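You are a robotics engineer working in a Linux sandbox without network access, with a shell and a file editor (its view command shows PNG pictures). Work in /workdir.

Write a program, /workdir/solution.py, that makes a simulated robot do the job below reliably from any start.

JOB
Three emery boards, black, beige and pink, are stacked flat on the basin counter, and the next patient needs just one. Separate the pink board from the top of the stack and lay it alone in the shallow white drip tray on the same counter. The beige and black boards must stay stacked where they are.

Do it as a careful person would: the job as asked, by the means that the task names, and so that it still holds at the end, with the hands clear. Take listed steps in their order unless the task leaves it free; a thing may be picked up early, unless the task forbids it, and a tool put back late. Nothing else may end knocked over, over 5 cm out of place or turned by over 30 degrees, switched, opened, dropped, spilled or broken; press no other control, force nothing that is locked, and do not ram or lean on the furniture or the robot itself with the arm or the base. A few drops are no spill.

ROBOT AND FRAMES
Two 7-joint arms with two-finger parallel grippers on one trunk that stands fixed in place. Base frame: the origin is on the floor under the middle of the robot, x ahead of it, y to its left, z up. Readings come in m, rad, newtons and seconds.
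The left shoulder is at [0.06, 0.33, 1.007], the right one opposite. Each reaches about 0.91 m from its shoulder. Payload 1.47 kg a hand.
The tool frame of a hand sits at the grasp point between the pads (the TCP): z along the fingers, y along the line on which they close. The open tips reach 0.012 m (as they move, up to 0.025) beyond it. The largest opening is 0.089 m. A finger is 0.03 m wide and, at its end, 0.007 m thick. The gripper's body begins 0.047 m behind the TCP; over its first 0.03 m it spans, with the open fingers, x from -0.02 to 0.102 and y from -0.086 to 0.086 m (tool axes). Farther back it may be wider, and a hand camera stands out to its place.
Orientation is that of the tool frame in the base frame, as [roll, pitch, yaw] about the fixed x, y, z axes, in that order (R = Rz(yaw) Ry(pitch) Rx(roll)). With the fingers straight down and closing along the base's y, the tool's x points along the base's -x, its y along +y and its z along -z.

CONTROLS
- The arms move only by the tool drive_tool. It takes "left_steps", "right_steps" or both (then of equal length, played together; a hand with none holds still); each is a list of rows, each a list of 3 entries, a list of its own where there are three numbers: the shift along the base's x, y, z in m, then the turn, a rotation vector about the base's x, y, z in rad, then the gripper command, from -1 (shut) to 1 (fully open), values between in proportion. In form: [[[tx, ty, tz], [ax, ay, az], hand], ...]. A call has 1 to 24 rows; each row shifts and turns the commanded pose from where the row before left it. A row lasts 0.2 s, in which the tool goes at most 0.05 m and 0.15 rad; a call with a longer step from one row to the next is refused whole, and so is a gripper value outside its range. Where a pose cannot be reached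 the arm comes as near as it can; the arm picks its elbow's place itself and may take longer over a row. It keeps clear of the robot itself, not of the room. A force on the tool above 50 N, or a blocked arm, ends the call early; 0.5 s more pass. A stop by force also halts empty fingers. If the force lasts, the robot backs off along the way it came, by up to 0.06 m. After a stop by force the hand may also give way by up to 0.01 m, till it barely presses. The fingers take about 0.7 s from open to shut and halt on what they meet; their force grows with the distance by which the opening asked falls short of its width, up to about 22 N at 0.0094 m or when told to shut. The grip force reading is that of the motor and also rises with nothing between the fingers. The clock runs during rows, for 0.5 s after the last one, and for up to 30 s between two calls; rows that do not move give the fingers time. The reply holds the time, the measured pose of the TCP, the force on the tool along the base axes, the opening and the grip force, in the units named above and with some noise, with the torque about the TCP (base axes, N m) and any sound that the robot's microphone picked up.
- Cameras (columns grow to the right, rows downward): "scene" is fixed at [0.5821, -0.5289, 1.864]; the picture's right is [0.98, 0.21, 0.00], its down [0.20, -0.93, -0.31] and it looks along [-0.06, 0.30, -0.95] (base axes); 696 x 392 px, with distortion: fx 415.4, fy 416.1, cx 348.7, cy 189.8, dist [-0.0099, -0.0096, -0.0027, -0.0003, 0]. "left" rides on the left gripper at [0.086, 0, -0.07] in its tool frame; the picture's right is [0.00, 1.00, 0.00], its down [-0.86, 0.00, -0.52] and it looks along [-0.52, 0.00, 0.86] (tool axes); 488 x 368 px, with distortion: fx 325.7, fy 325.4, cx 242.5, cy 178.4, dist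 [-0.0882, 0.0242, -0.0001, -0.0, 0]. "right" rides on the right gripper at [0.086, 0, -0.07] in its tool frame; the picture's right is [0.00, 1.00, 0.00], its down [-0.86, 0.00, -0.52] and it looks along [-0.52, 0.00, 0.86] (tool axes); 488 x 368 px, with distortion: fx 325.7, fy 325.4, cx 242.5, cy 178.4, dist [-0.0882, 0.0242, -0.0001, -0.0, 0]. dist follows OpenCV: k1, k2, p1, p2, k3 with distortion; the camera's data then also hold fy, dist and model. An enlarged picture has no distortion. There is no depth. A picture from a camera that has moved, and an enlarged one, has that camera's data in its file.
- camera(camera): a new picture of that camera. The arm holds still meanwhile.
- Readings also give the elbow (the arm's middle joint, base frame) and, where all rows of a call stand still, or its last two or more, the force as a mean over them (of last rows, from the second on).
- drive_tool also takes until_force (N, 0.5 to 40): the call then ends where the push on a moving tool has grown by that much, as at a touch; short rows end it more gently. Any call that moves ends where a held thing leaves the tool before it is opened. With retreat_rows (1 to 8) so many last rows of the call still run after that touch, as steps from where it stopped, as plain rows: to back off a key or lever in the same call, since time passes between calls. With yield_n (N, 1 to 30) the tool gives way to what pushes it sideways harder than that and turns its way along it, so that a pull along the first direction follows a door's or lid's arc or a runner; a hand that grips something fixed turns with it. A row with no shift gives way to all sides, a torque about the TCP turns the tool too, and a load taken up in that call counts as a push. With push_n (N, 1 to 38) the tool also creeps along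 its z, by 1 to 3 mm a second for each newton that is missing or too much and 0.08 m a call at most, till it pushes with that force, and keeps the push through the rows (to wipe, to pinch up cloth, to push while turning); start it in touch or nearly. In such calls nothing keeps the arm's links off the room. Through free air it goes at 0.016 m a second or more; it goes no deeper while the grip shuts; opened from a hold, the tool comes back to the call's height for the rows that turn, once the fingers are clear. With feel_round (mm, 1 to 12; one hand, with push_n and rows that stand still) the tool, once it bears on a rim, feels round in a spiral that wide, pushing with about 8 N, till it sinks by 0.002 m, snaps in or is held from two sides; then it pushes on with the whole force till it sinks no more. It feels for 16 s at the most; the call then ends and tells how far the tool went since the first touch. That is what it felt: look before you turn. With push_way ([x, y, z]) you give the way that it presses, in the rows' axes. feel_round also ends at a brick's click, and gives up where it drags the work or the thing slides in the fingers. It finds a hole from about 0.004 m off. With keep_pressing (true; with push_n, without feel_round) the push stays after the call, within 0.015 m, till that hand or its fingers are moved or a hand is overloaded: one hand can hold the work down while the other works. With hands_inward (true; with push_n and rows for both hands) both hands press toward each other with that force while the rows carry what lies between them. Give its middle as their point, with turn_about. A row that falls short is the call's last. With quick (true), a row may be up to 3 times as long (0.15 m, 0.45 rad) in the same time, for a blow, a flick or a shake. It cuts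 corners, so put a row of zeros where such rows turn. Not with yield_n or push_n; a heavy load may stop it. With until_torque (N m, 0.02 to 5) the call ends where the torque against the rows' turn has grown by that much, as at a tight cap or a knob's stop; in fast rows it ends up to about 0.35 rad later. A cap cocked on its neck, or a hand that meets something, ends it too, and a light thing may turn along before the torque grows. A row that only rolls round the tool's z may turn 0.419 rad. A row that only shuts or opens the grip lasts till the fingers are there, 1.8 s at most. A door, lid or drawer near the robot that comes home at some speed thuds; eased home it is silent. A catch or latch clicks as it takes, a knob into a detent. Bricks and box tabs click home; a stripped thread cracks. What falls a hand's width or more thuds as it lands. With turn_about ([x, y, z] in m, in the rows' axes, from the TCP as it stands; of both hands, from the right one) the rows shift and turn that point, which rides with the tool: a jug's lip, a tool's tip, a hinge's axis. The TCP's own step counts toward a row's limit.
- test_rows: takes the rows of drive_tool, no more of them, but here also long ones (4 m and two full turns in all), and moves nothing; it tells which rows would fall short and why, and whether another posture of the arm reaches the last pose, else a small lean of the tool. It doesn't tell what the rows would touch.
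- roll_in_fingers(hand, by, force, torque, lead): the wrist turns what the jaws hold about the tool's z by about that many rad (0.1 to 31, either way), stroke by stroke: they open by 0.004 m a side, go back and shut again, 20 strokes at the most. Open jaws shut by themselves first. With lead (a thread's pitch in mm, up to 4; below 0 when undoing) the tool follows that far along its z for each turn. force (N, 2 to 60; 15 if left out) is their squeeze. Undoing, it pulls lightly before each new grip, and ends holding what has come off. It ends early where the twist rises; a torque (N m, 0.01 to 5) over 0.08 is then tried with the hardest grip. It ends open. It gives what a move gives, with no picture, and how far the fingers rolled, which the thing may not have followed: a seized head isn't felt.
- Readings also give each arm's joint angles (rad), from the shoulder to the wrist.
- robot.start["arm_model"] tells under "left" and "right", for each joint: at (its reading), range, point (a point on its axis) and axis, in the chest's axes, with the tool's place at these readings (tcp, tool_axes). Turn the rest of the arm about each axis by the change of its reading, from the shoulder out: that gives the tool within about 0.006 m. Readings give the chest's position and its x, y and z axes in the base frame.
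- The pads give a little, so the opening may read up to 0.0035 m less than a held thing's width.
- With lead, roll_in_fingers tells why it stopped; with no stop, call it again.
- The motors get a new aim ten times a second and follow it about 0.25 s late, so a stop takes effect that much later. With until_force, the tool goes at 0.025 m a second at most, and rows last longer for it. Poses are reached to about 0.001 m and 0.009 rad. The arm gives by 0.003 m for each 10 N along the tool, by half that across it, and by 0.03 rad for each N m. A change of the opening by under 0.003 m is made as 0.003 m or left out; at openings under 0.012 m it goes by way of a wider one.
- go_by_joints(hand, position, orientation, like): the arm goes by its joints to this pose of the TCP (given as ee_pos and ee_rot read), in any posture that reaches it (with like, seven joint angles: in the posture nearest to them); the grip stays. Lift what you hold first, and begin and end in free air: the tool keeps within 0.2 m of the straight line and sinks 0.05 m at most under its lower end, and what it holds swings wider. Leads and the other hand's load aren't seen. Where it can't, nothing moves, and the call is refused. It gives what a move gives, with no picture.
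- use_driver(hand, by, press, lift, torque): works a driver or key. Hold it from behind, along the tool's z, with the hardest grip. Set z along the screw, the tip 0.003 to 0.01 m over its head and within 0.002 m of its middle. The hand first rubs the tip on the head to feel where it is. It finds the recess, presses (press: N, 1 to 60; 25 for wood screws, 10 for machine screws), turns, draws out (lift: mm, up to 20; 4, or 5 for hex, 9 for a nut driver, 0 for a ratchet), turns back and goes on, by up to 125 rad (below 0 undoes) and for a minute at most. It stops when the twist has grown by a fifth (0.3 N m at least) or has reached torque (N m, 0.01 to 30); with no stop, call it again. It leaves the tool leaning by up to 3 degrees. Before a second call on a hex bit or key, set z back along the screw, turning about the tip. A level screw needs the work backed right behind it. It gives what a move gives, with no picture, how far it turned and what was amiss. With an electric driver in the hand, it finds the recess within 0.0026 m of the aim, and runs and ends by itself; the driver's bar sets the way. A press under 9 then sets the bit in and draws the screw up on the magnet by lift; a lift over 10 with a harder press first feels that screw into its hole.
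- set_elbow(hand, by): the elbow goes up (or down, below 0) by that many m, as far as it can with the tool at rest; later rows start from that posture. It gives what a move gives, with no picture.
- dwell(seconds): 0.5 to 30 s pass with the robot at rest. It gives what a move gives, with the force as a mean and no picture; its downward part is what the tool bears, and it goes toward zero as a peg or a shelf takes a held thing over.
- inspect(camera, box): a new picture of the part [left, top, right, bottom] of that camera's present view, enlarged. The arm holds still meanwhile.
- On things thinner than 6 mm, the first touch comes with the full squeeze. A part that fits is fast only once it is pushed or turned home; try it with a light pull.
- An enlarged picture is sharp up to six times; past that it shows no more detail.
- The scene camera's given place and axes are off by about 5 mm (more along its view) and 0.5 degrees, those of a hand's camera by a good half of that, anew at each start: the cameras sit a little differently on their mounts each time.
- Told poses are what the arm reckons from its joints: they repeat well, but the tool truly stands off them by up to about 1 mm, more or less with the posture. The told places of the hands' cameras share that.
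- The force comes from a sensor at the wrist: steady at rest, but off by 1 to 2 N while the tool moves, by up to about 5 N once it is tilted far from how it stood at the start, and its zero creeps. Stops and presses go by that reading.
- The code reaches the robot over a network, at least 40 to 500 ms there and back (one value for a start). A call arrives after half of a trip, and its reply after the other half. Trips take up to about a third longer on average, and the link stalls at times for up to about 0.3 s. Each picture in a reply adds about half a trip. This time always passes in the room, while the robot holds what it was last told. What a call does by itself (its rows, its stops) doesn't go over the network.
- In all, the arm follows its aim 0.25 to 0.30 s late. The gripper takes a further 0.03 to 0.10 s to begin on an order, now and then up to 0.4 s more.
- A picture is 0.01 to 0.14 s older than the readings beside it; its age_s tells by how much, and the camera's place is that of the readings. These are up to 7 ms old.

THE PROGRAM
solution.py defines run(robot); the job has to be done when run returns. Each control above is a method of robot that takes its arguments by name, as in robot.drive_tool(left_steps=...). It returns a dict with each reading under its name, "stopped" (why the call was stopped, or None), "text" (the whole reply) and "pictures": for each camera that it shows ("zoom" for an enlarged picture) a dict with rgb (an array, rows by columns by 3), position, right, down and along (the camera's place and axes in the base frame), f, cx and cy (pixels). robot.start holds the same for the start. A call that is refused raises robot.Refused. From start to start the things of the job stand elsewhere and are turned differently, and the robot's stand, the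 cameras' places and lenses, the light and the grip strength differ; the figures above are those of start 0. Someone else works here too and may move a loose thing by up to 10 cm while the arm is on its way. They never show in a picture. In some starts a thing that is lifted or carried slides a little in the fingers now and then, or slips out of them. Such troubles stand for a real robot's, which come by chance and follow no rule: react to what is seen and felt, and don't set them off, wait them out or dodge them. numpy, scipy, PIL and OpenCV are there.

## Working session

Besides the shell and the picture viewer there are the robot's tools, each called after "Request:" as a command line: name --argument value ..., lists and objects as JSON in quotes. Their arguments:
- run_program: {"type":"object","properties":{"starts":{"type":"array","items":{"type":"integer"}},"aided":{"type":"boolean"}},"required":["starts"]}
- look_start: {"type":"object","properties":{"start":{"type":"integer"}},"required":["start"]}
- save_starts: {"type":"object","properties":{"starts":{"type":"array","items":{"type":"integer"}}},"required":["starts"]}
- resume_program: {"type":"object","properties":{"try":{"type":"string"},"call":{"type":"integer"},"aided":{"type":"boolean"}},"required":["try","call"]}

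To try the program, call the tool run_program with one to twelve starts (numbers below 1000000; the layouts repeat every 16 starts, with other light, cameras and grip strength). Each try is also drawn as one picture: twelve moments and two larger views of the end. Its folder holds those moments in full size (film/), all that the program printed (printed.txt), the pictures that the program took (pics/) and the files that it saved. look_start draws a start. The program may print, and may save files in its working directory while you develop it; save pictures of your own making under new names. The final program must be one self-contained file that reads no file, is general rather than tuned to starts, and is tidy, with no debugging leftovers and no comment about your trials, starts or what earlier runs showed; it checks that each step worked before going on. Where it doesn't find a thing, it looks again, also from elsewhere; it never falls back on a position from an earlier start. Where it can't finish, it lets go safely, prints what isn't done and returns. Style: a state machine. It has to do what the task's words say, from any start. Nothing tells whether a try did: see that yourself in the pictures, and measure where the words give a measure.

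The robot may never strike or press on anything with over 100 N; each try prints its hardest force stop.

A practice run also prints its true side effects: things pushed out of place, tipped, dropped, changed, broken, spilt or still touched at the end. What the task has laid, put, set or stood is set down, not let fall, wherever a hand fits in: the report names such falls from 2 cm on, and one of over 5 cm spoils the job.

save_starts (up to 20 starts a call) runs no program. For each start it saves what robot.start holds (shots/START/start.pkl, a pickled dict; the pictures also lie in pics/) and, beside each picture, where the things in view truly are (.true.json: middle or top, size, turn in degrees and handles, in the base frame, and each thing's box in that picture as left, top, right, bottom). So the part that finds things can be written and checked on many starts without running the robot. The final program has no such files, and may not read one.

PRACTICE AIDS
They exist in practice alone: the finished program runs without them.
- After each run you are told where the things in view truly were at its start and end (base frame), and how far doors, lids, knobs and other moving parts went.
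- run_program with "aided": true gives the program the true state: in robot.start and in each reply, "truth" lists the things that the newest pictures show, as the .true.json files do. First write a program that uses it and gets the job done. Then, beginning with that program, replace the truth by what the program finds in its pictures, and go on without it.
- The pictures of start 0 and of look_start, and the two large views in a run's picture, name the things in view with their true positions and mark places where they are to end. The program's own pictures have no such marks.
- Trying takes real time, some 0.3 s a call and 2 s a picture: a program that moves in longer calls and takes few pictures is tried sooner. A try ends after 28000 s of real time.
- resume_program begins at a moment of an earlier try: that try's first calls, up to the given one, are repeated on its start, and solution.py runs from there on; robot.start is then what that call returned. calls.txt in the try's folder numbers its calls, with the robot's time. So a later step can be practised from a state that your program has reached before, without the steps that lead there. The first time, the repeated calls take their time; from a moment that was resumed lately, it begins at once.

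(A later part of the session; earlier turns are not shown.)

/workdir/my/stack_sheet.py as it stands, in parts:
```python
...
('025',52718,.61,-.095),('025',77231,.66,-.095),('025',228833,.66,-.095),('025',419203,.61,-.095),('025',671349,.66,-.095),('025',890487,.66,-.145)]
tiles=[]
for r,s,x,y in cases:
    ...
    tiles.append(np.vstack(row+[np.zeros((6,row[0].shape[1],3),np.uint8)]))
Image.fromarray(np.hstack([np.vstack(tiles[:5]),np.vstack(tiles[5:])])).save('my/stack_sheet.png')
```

Request:
run_program --starts '[477560,911001,590170,901691,972316,822365,491470,476991,535696,899777,619106,202323]'

```text
start 477560: the program ran to its end; ended at 51 s after 34 calls; force stops 0; side effects: none; picture: runs/031_start477560/film.png
truly, at the start (base frame, m): emery board middle [0.56, -0.16, 0.941], turned -90.0 degrees; drip mat top [0.646, -0.441, 0.934], turned -16.0 degrees; drip tray middle [0.646, -0.441, 0.934], turned -16.0 degrees; emery board middle [0.56, -0.145, 0.937], turned -90.0 degrees; emery board middle [0.56, -0.13, 0.932], turned -90.0 degrees
truly, at the end (base frame, m): emery board middle [0.655, -0.447, 0.936], turned 173.0 degrees; drip mat top [0.646, -0.441, 0.934], turned -16.0 degrees; emery board middle [0.56, -0.145, 0.937], turned -90.0 degrees; emery board middle [0.56, -0.13, 0.932], turned -90.0 degrees; pot autoclave start button middle [0.615, 0.367, 0.97], slid to -0.0 (shut 0.0, open 0.003); pot autoclave latch middle [0.757, 0.298, 1.272], turned to 0.0 degrees (shut 0.0, open 90.0)
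truly, parts that move: pot autoclave start button slides from 0 (shut) to 3 (open) mm: -0 at the start, -0 to -0 on the way, -0 at the end; pot autoclave latch turns from 0 (shut) to 90 (open) degrees: 0 at the start, 0 to 0 on the way, 0 at the end; cold tap turns from 0 (shut) to 120 (open) degrees: 0 at the start, 0 to 0 on the way, 0 at the end; hot tap turns from 0 (shut) to 120 (open) degrees: 0 at the start, 0 to 0 on the way, 0 at the end; air pump power switch turns from -10 (shut) to 10 (open) degrees: -10 at the start, -10 to -10 on the way, -10 at the end; towel dispenser cover turns from 0 (shut) to 92 (open) degrees: -0 at the start, -0 to -0 on the way, -0 at the end
Done: the pink board lies alone in the drip tray, the other two are still stacked.

start 911001: the program ran to its end; ended at 48 s after 34 calls; force stops 0; side effects: none; picture: runs/031_start911001/film.png
truly, at the start (base frame, m): emery board middle [0.56, -0.11, 0.941], turned -90.0 degrees; drip mat top [0.653, -0.383, 0.934], turned -6.0 degrees; emery board middle [0.56, -0.08, 0.932], turned -90.0 degrees; emery board middle [0.56, -0.095, 0.937], turned -90.0 degrees; drip tray middle [0.653, -0.383, 0.934], turned -6.0 degrees; air pump power switch middle [0.703, 0.209, 0.992], turned to -10.0 degrees (shut -10.0, open 10.0); air pump middle [0.7, 0.25, 0.966], turned -98.0 degrees
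truly, at the end (base frame, m): emery board middle [0.65, -0.381, 0.936], turned 174.0 degrees; drip mat top [0.653, -0.383, 0.934], turned -6.0 degrees; pot autoclave start button middle [0.615, 0.417, 0.97], slid to -0.0 (shut 0.0, open 0.003); air pump power switch middle [0.703, 0.209, 0.992], turned to -10.0 degrees (shut -10.0, open 10.0); emery board middle [0.56, -0.095, 0.937], turned -90.0 degrees; air pump middle [0.7, 0.25, 0.966], turned -98.0 degrees; emery board middle [0.56, -0.08, 0.932], turned -90.0 degrees; drip tray middle [0.653, -0.383, 0.934], turned -6.0 degrees
truly, parts that move: air pump power switch turns from -10 (shut) to 10 (open) degrees: -10 at the start, -10 to -10 on the way, -10 at the end; pot autoclave start button slides from 0 (shut) to 3 (open) mm: -0 at the start, -0 to -0 on the way, -0 at the end; hot tap turns from 0 (shut) to 120 (open) degrees: 0 at the start, 0 to 0 on the way, 0 at the end
Done: the pink board lies alone in the drip tray, the other two are still stacked.

start 590170: the program ran to its end; ended at 54 s after 34 calls; force stops 0; side effects: none; picture: runs/031_start590170/film.png
truly, at the start (base frame, m): emery board middle [0.61, -0.16, 0.941], turned -90.0 degrees; drip mat top [0.666, -0.418, 0.934], turned 2.0 degrees; emery board middle [0.61, -0.13, 0.932], turned -90.0 degrees; emery board middle [0.61, -0.145, 0.937], turned -90.0 degrees; drip tray middle [0.666, -0.418, 0.934], turned 2.0 degrees; air pump power switch middle [0.753, 0.159, 0.992], turned to -10.0 degrees (shut -10.0, open 10.0)
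truly, at the end (base frame, m): emery board middle [0.663, -0.417, 0.936], turned -178.0 degrees; drip mat top [0.666, -0.418, 0.934], turned 2.0 degrees; pot autoclave start button middle [0.665, 0.367, 0.97], slid to -0.0 (shut 0.0, open 0.003); emery board middle [0.61, -0.145, 0.937], turned -90.0 degrees; emery board middle [0.61, -0.13, 0.932], turned -90.0 degrees; air pump power switch middle [0.753, 0.159, 0.992], turned to -10.0 degrees (shut -10.0, open 10.0); air pump middle [0.75, 0.2, 0.966], turned -98.0 degrees
truly, parts that move: air pump power switch turns from -10 (shut) to 10 (open) degrees: -10 at the start, -10 to -10 on the way, -10 at the end; pot autoclave start button slides from 0 (shut) to 3 (open) mm: -0 at the start, -0 to -0 on the way, -0 at the end
Done: the pink board lies alone in the drip tray, the other two are still stacked.

start 901691: the program ran to its end; ended at 48 s after 33 calls; force stops 0; side effects: none; picture: runs/031_start901691/film.png
truly, at the start (base frame, m): emery board middle [0.61, -0.16, 0.941], turned -90.0 degrees; drip mat top [0.697, -0.445, 0.934], turned 2.0 degrees; pot autoclave start button middle [0.665, 0.367, 0.97], slid to -0.0 (shut 0.0, open 0.003)
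truly, at the end (base frame, m): emery board middle [0.702, -0.45, 0.936], turned -178.0 degrees; drip mat top [0.697, -0.445, 0.934], turned 2.0 degrees; pot autoclave start button middle [0.665, 0.367, 0.97], slid to -0.0 (shut 0.0, open 0.003); emery board middle [0.61, -0.145, 0.937], turned -90.0 degrees; emery board middle [0.61, -0.13, 0.932], turned -90.0 degrees
truly, parts that move: pot autoclave start button slides from 0 (shut) to 3 (open) mm: -0 at the start, -0 to -0 on the way, -0 at the end; cold tap turns from 0 (shut) to 120 (open) degrees: 0 at the start, 0 to 0 on the way, 0 at the end; hot tap turns from 0 (shut) to 120 (open) degrees: 0 at the start, 0 to 0 on the way, 0 at the end; air pump power switch turns from -10 (shut) to 10 (open) degrees: -10 at the start, -10 to -10 on the way, -10 at the end
Done: the pink board lies alone in the drip tray, the other two are still stacked.

start 972316: the program ran to its end; ended at 47 s after 33 calls; force stops 0; side effects: none; picture: runs/031_start972316/film.png
truly, at the start (base frame, m): emery board middle [0.61, -0.16, 0.941], turned -90.0 degrees; drip mat top [0.666, -0.422, 0.934], turned -2.0 degrees; pot autoclave start button middle [0.665, 0.367, 0.97], slid to -0.0 (shut 0.0, open 0.003); pot autoclave middle [0.796, 0.456, 1.083], turned -86.0 degrees; drip tray middle [0.666, -0.422, 0.934], turned -2.0 degrees; pot autoclave lid middle [0.794, 0.47, 1.247], turned to -0.0 degrees (shut 0.0, open 95.0); pot autoclave vent knob middle [0.795, 0.463, 1.302], turned to 0.0 degrees (shut 0.0, open 90.0); air pump middle [0.75, 0.2, 0.966], turned -98.0 degrees; pot autoclave latch middle [0.807, 0.298, 1.272], turned to 0.0 degrees (shut 0.0, open 90.0); air pump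 power switch middle [0.753, 0.159, 0.992], turned to -10.0 degrees (shut -10.0, open 10.0)
truly, at the end (base frame, m): emery board middle [0.67, -0.426, 0.936], turned 178.0 degrees; drip mat top [0.666, -0.422, 0.934], turned -2.0 degrees; pot autoclave start button middle [0.665, 0.367, 0.97], slid to -0.0 (shut 0.0, open 0.003); pot autoclave middle [0.796, 0.456, 1.083], turned -86.0 degrees; pot autoclave lid middle [0.794, 0.47, 1.247], turned to -0.0 degrees (shut 0.0, open 95.0); pot autoclave vent knob middle [0.795, 0.463, 1.302], turned to 0.0 degrees (shut 0.0, open 90.0); emery board middle [0.61, -0.145, 0.937], turned -90.0 degrees; emery board middle [0.61, -0.13, 0.932], turned -90.0 degrees; air pump middle [0.75, 0.2, 0.966], turned -98.0 degrees; pot autoclave latch middle [0.807, 0.298, 1.272], turned to 0.0 degrees (shut 0.0, open 90.0); air pump power switch middle [0.753, 0.159, 0.992], turned to -10.0 degrees (shut -10.0, open 10.0)
truly, parts that move: pot autoclave start button slides from 0 (shut) to 3 (open) mm: -0 at the start, -0 to -0 on the way, -0 at the end; pot autoclave lid turns from 0 (shut) to 95 (open) degrees: -0 at the start, -0 to -0 on the way, -0 at the end; pot autoclave vent knob turns from 0 (shut) to 90 (open) degrees: 0 at the start, 0 to 0 on the way, 0 at the end; pot autoclave latch turns from 0 (shut) to 90 (open) degrees: 0 at the start, 0 to 0 on the way, 0 at the end; air pump power switch turns from -10 (shut) to 10 (open) degrees: -10 at the start, -10 to -10 on the way, -10 at the end; cold tap turns from 0 (shut) to 120 (open) degrees: 0 at the start, 0 to 0 on the way, 0 at the end; hot tap turns from 0 (shut) to 120 (open) degrees: 0 at the start, 0 to 0 on the way, 0 at the end; towel dispenser cover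 turns from 0 (shut) to 92 (open) degrees: -0 at the start, -0 to -0 on the way, -0 at the end
Done: the pink board lies alone in the drip tray, the other two are still stacked.

start 822365: the program ran to its end; ended at 96 s after 65 calls; force stops 0; side effects: none; picture: runs/031_start822365/film.png
truly, at the start (base frame, m): emery board middle [0.61, -0.11, 0.941], turned -90.0 degrees; drip mat top [0.686, -0.41, 0.934], turned 174.0 degrees; emery board middle [0.61, -0.08, 0.932], turned -90.0 degrees; emery board middle [0.61, -0.095, 0.937], turned -90.0 degrees; drip tray middle [0.686, -0.41, 0.934], turned 174.0 degrees
truly, at the end (base frame, m): emery board middle [0.691, -0.416, 0.936], turned 174.0 degrees; drip mat top [0.686, -0.41, 0.934], turned 174.0 degrees; emery board middle [0.61, -0.095, 0.937], turned -90.0 degrees
truly, parts that move: cold tap turns from 0 (shut) to 120 (open) degrees: 0 at the start, 0 to 0 on the way, 0 at the end; air pump power switch turns from -10 (shut) to 10 (open) degrees: -10 at the start, -10 to -10 on the way, -10 at the end; towel dispenser cover turns from 0 (shut) to 92 (open) degrees: -0 at the start, -0 to -0 on the way, -0 at the end
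draw_off: the board has slipped out of the fingers
Done: the pink board lies alone in the drip tray, the other two are still stacked.

start 491470: the program ran to its end; ended at 54 s after 34 calls; force stops 0; side effects: none; picture: runs/031_start491470/film.png
truly, at the start (base frame, m): emery board middle [0.61, -0.11, 0.941], turned -90.0 degrees; drip mat top [0.698, -0.403, 0.934], turned -2.0 degrees; emery board middle [0.61, -0.08, 0.932], turned -90.0 degrees; emery board middle [0.61, -0.095, 0.937], turned -90.0 degrees; drip tray middle [0.698, -0.403, 0.934], turned -2.0 degrees
truly, at the end (base frame, m): emery board middle [0.697, -0.403, 0.936], turned 178.0 degrees; drip mat top [0.698, -0.403, 0.934], turned -3.0 degrees; emery board middle [0.61, -0.095, 0.937], turned -90.0 degrees; air pump power switch middle [0.753, 0.209, 0.992], turned to -10.0 degrees (shut -10.0, open 10.0)
truly, parts that move: air pump power switch turns from -10 (shut) to 10 (open) degrees: -10 at the start, -10 to -10 on the way, -10 at the end; cold tap turns from 0 (shut) to 120 (open) degrees: 0 at the start, 0 to 0 on the way, 0 at the end; hot tap turns from 0 (shut) to 120 (open) degrees: 0 at the start, 0 to 0 on the way, 0 at the end; towel dispenser cover turns from 0 (shut) to 92 (open) degrees: -0 at the start, -0 to -0 on the way, -0 at the end
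Done: the pink board lies alone in the drip tray, the other two are still stacked.

start 476991: the program ran to its end; ended at 54 s after 34 calls; force stops 0; side effects: none; picture: runs/031_start476991/film.png
truly, at the start (base frame, m): emery board middle [0.66, -0.11, 0.941], turned -90.0 degrees; drip mat top [0.728, -0.415, 0.934], turned 176.0 degrees; emery board middle [0.66, -0.08, 0.932], turned -90.0 degrees; emery board middle [0.66, -0.095, 0.937], turned -90.0 degrees
truly, at the end (base frame, m): emery board middle [0.727, -0.416, 0.936], turned 176.0 degrees; drip mat top [0.728, -0.415, 0.934], turned 176.0 degrees
Done: the pink board lies alone in the drip tray, the other two are still stacked.

start 535696: the program ran to its end; ended at 57 s after 33 calls; force stops 0; side effects: none; picture: runs/031_start535696/film.png
truly, at the start (base frame, m): emery board middle [0.56, -0.16, 0.941], turned -90.0 degrees; drip mat top [0.626, -0.445, 0.934], turned 8.0 degrees; pot autoclave start button middle [0.615, 0.367, 0.97], slid to -0.0 (shut 0.0, open 0.003); drip tray middle [0.626, -0.445, 0.934], turned 8.0 degrees; pot autoclave middle [0.746, 0.455, 1.083], turned -86.0 degrees; pot autoclave lid middle [0.744, 0.47, 1.247], turned to -0.0 degrees (shut 0.0, open 95.0); emery board middle [0.56, -0.145, 0.937], turned -90.0 degrees; pot autoclave vent knob middle [0.745, 0.463, 1.302], turned to 0.0 degrees (shut 0.0, open 90.0); toe spreader middle [0.653, 0.671, 0.936]; emery board middle [0.56, -0.13, 0.932], turned -90.0 degrees
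truly, at the end (base frame, m): emery board middle [0.624, -0.442, 0.936], turned -172.0 degrees; drip mat top [0.626, -0.445, 0.934], turned 8.0 degrees; pot autoclave start button middle [0.615, 0.367, 0.97], slid to -0.0 (shut 0.0, open 0.003); emery board middle [0.56, -0.145, 0.937], turned -90.0 degrees; emery board middle [0.56, -0.13, 0.932], turned -90.0 degrees; pot autoclave middle [0.746, 0.455, 1.083], turned -86.0 degrees; pot autoclave lid middle [0.744, 0.47, 1.247], turned to -0.0 degrees (shut 0.0, open 95.0); pot autoclave vent knob middle [0.745, 0.463, 1.302], turned to 0.0 degrees (shut 0.0, open 90.0); drip tray middle [0.626, -0.445, 0.934], turned 8.0 degrees; toe spreader middle [0.653, 0.671, 0.936]
truly, parts that move: pot autoclave start button slides from 0 (shut) to 3 (open) mm: -0 at the start, -0 to -0 on the way, -0 at the end; pot autoclave lid turns from 0 (shut) to 95 (open) degrees: -0 at the start, -0 to -0 on the way, -0 at the end; pot autoclave vent knob turns from 0 (shut) to 90 (open) degrees: 0 at the start, 0 to 0 on the way, 0 at the end; cold tap turns from 0 (shut) to 120 (open) degrees: 0 at the start, 0 to 0 on the way, 0 at the end; air pump power switch turns from -10 (shut) to 10 (open) degrees: -10 at the start, -10 to -10 on the way, -10 at the end; towel dispenser cover turns from 0 (shut) to 92 (open) degrees: -0 at the start, -0 to -0 on the way, -0 at the end
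Done: the pink board lies alone in the drip tray, the other two are still stacked.

start 899777: the program ran to its end; ended at 49 s after 34 calls; force stops 0; side effects: none; picture: runs/031_start899777/film.png
truly, at the start (base frame, m): emery board middle [0.66, -0.11, 0.941], turned -90.0 degrees; drip mat top [0.752, -0.387, 0.934], turned -1.0 degrees; emery board middle [0.66, -0.08, 0.932], turned -90.0 degrees; emery board middle [0.66, -0.095, 0.937], turned -90.0 degrees
truly, at the end (base frame, m): emery board middle [0.754, -0.388, 0.936], turned 178.0 degrees; drip mat top [0.752, -0.387, 0.934], turned -1.0 degrees
truly, parts that move: cold tap turns from 0 (shut) to 120 (open) degrees: 0 at the start, 0 to 0 on the way, 0 at the end; hot tap turns from 0 (shut) to 120 (open) degrees: 0 at the start, 0 to 0 on the way, 0 at the end; air pump power switch turns from -10 (shut) to 10 (open) degrees: -10 at the start, -10 to -10 on the way, -10 at the end; towel dispenser cover turns from 0 (shut) to 92 (open) degrees: -0 at the start, -0 to -0 on the way, -0 at the end
Done: the pink board lies alone in the drip tray, the other two are still stacked.

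start 619106: the program ran to its end; ended at 106 s after 69 calls; force stops 0; side effects: none; picture: runs/031_start619106/film.png
truly, at the start (base frame, m): emery board middle [0.61, -0.16, 0.941], turned -90.0 degrees; drip mat top [0.723, -0.429, 0.934], turned -1.0 degrees; emery board middle [0.61, -0.13, 0.932], turned -90.0 degrees; emery board middle [0.61, -0.145, 0.937], turned -90.0 degrees; air pump power switch middle [0.753, 0.159, 0.992], turned to -10.0 degrees (shut -10.0, open 10.0)
truly, at the end (base frame, m): emery board middle [0.726, -0.435, 0.936], turned 178.0 degrees; drip mat top [0.723, -0.429, 0.934], turned -1.0 degrees; emery board middle [0.611, -0.145, 0.937], turned -90.0 degrees; emery board middle [0.61, -0.13, 0.932], turned -90.0 degrees; air pump power switch middle [0.753, 0.159, 0.992], turned to -10.0 degrees (shut -10.0, open 10.0)
truly, parts that move: air pump power switch turns from -10 (shut) to 10 (open) degrees: -10 at the start, -10 to -10 on the way, -10 at the end; cold tap turns from 0 (shut) to 120 (open) degrees: 0 at the start, 0 to 0 on the way, 0 at the end; towel dispenser cover turns from 0 (shut) to 92 (open) degrees: -0 at the start, -0 to -0 on the way, -0 at the end
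draw_off: the board has slipped out of the fingers
Done: the pink board lies alone in the drip tray, the other two are still stacked.

start 202323: the program ran to its end; ended at 59 s after 34 calls; force stops 0; side effects: none; picture: runs/031_start202323/film.png
truly, at the start (base frame, m): emery board middle [0.61, -0.11, 0.941], turned -90.0 degrees; drip mat top [0.676, -0.37, 0.934], turned -5.0 degrees; emery board middle [0.61, -0.08, 0.932], turned -90.0 degrees; emery board middle [0.61, -0.095, 0.937], turned -90.0 degrees; drip tray middle [0.676, -0.37, 0.934], turned -5.0 degrees
truly, at the end (base frame, m): emery board middle [0.683, -0.378, 0.936], turned 176.0 degrees; drip mat top [0.676, -0.37, 0.934], turned -5.0 degrees; pot autoclave start button middle [0.665, 0.417, 0.97], slid to -0.0 (shut 0.0, open 0.003); emery board middle [0.61, -0.095, 0.937], turned -90.0 degrees
truly, parts that move: pot autoclave start button slides from 0 (shut) to 3 (open) mm: -0 at the start, -0 to -0 on the way, -0 at the end; air pump power switch turns from -10 (shut) to 10 (open) degrees: -10 at the start, -10 to -10 on the way, -10 at the end; towel dispenser cover turns from 0 (shut) to 92 (open) degrees: -0 at the start, -0 to -0 on the way, -0 at the end
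Done: the pink board lies alone in the drip tray, the other two are still stacked.
```

```bash
cd /workdir; python3 - <<'E'
s=open('my/stack_sheet.py').read()
a=s.index('cases=[');b=s.index('tiles=[]')
s=s[:a]+"""cases=[('031',822365,.61,-.095),('031',491470,.61,-.095),('031',476991,.66,-.095),('031',899777,.66,-.095),('031',202323,.61,-.095),('031',619106,.61,-.145)]
"""+s[b:]
s=s.replace('tiles[:5]','tiles[:3]').replace('tiles[5:]','tiles[3:]').replace('stack_sheet.png','stack_sheet3.png')
open('my/stack_sheet3.py','w').write(s)
E
python3 my/stack_sheet3.py
for d in runs/028_* runs/029_* runs/031_*; do n=$(grep -c slipped $d/printed.txt); if [ $n -gt 0 ]; then echo "$d slips $n; last calls: $(tail -11 $d/calls.txt | awk '{print substr($4,1,3)}' | tr '\n' ' ')"; fi; done
cat runs/028_*/printed.txt runs/029_*/printed.txt runs/031_*/printed.txt | grep -o "[a-z_]*: the [a-z ]*" | sort | uniq -c; cmp solution.py runs/031_start202323/solution.py && echo final version in place
```

```text
runs/028_start342752 slips 2; last calls: dri cam cam dri cam dri dri dri dri go_ cam 
runs/028_start386649 slips 1; last calls: cam cam dri cam cam dri dri dri dri go_ cam 
runs/029_start255556 slips 2; last calls: dri cam cam dri cam dri dri dri dri go_ cam 
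runs/029_start441682 slips 1; last calls: cam dri cam cam cam dri dri dri dri go_ cam 
runs/029_start448343 slips 1; last calls: cam dri cam cam cam dri dri dri dri go_ cam 
runs/029_start535293 slips 3; last calls: cam dri cam cam cam dri dri dri dri go_ cam 
runs/029_start76451 slips 3; last calls: cam dri cam cam cam dri dri dri dri go_ cam 
runs/029_start93312 slips 2; last calls: cam cam dri cam cam dri dri dri dri go_ cam 
runs/029_start957100 slips 1; last calls: cam dri cam cam cam dri dri dri dri go_ cam 
runs/031_start619106 slips 1; last calls: cam dri cam cam cam dri dri dri dri go_ cam 
runs/031_start822365 slips 1; last calls: cam dri cam cam cam dri dri dri dri go_ cam 
      9 carry: the board has slipped out of the fingers
      9 draw_off: the board has slipped out of the fingers
     36 one: the pink board lies alone in the drip tray
final version in place
```

View /workdir/my/stack_sheet3.png

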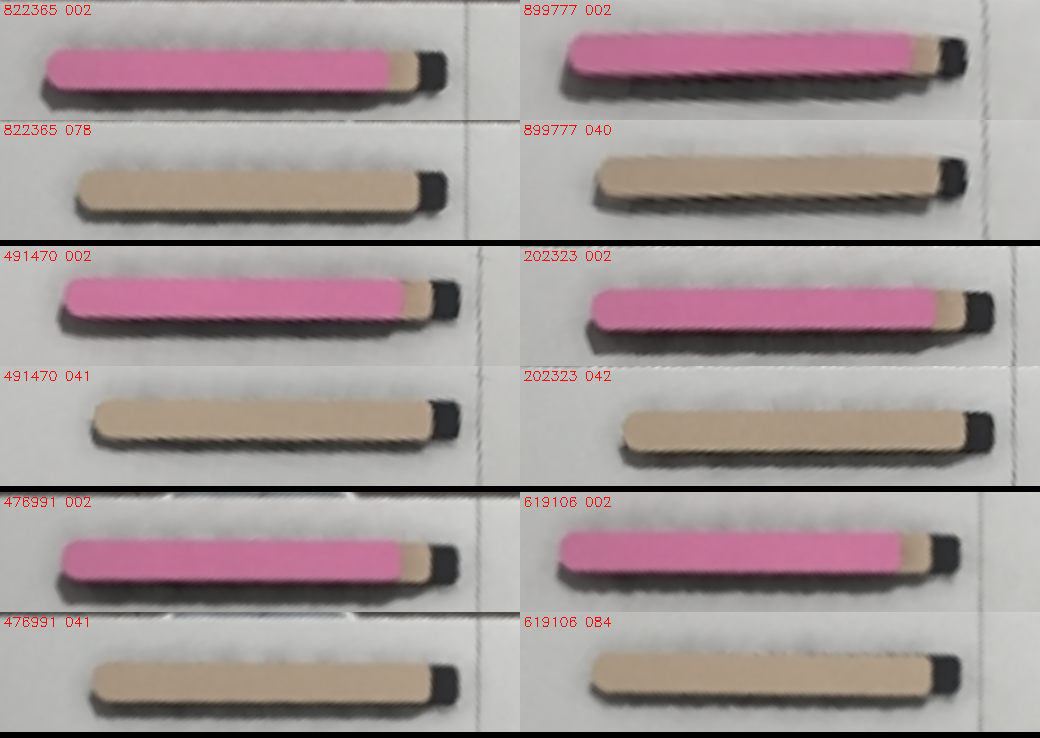

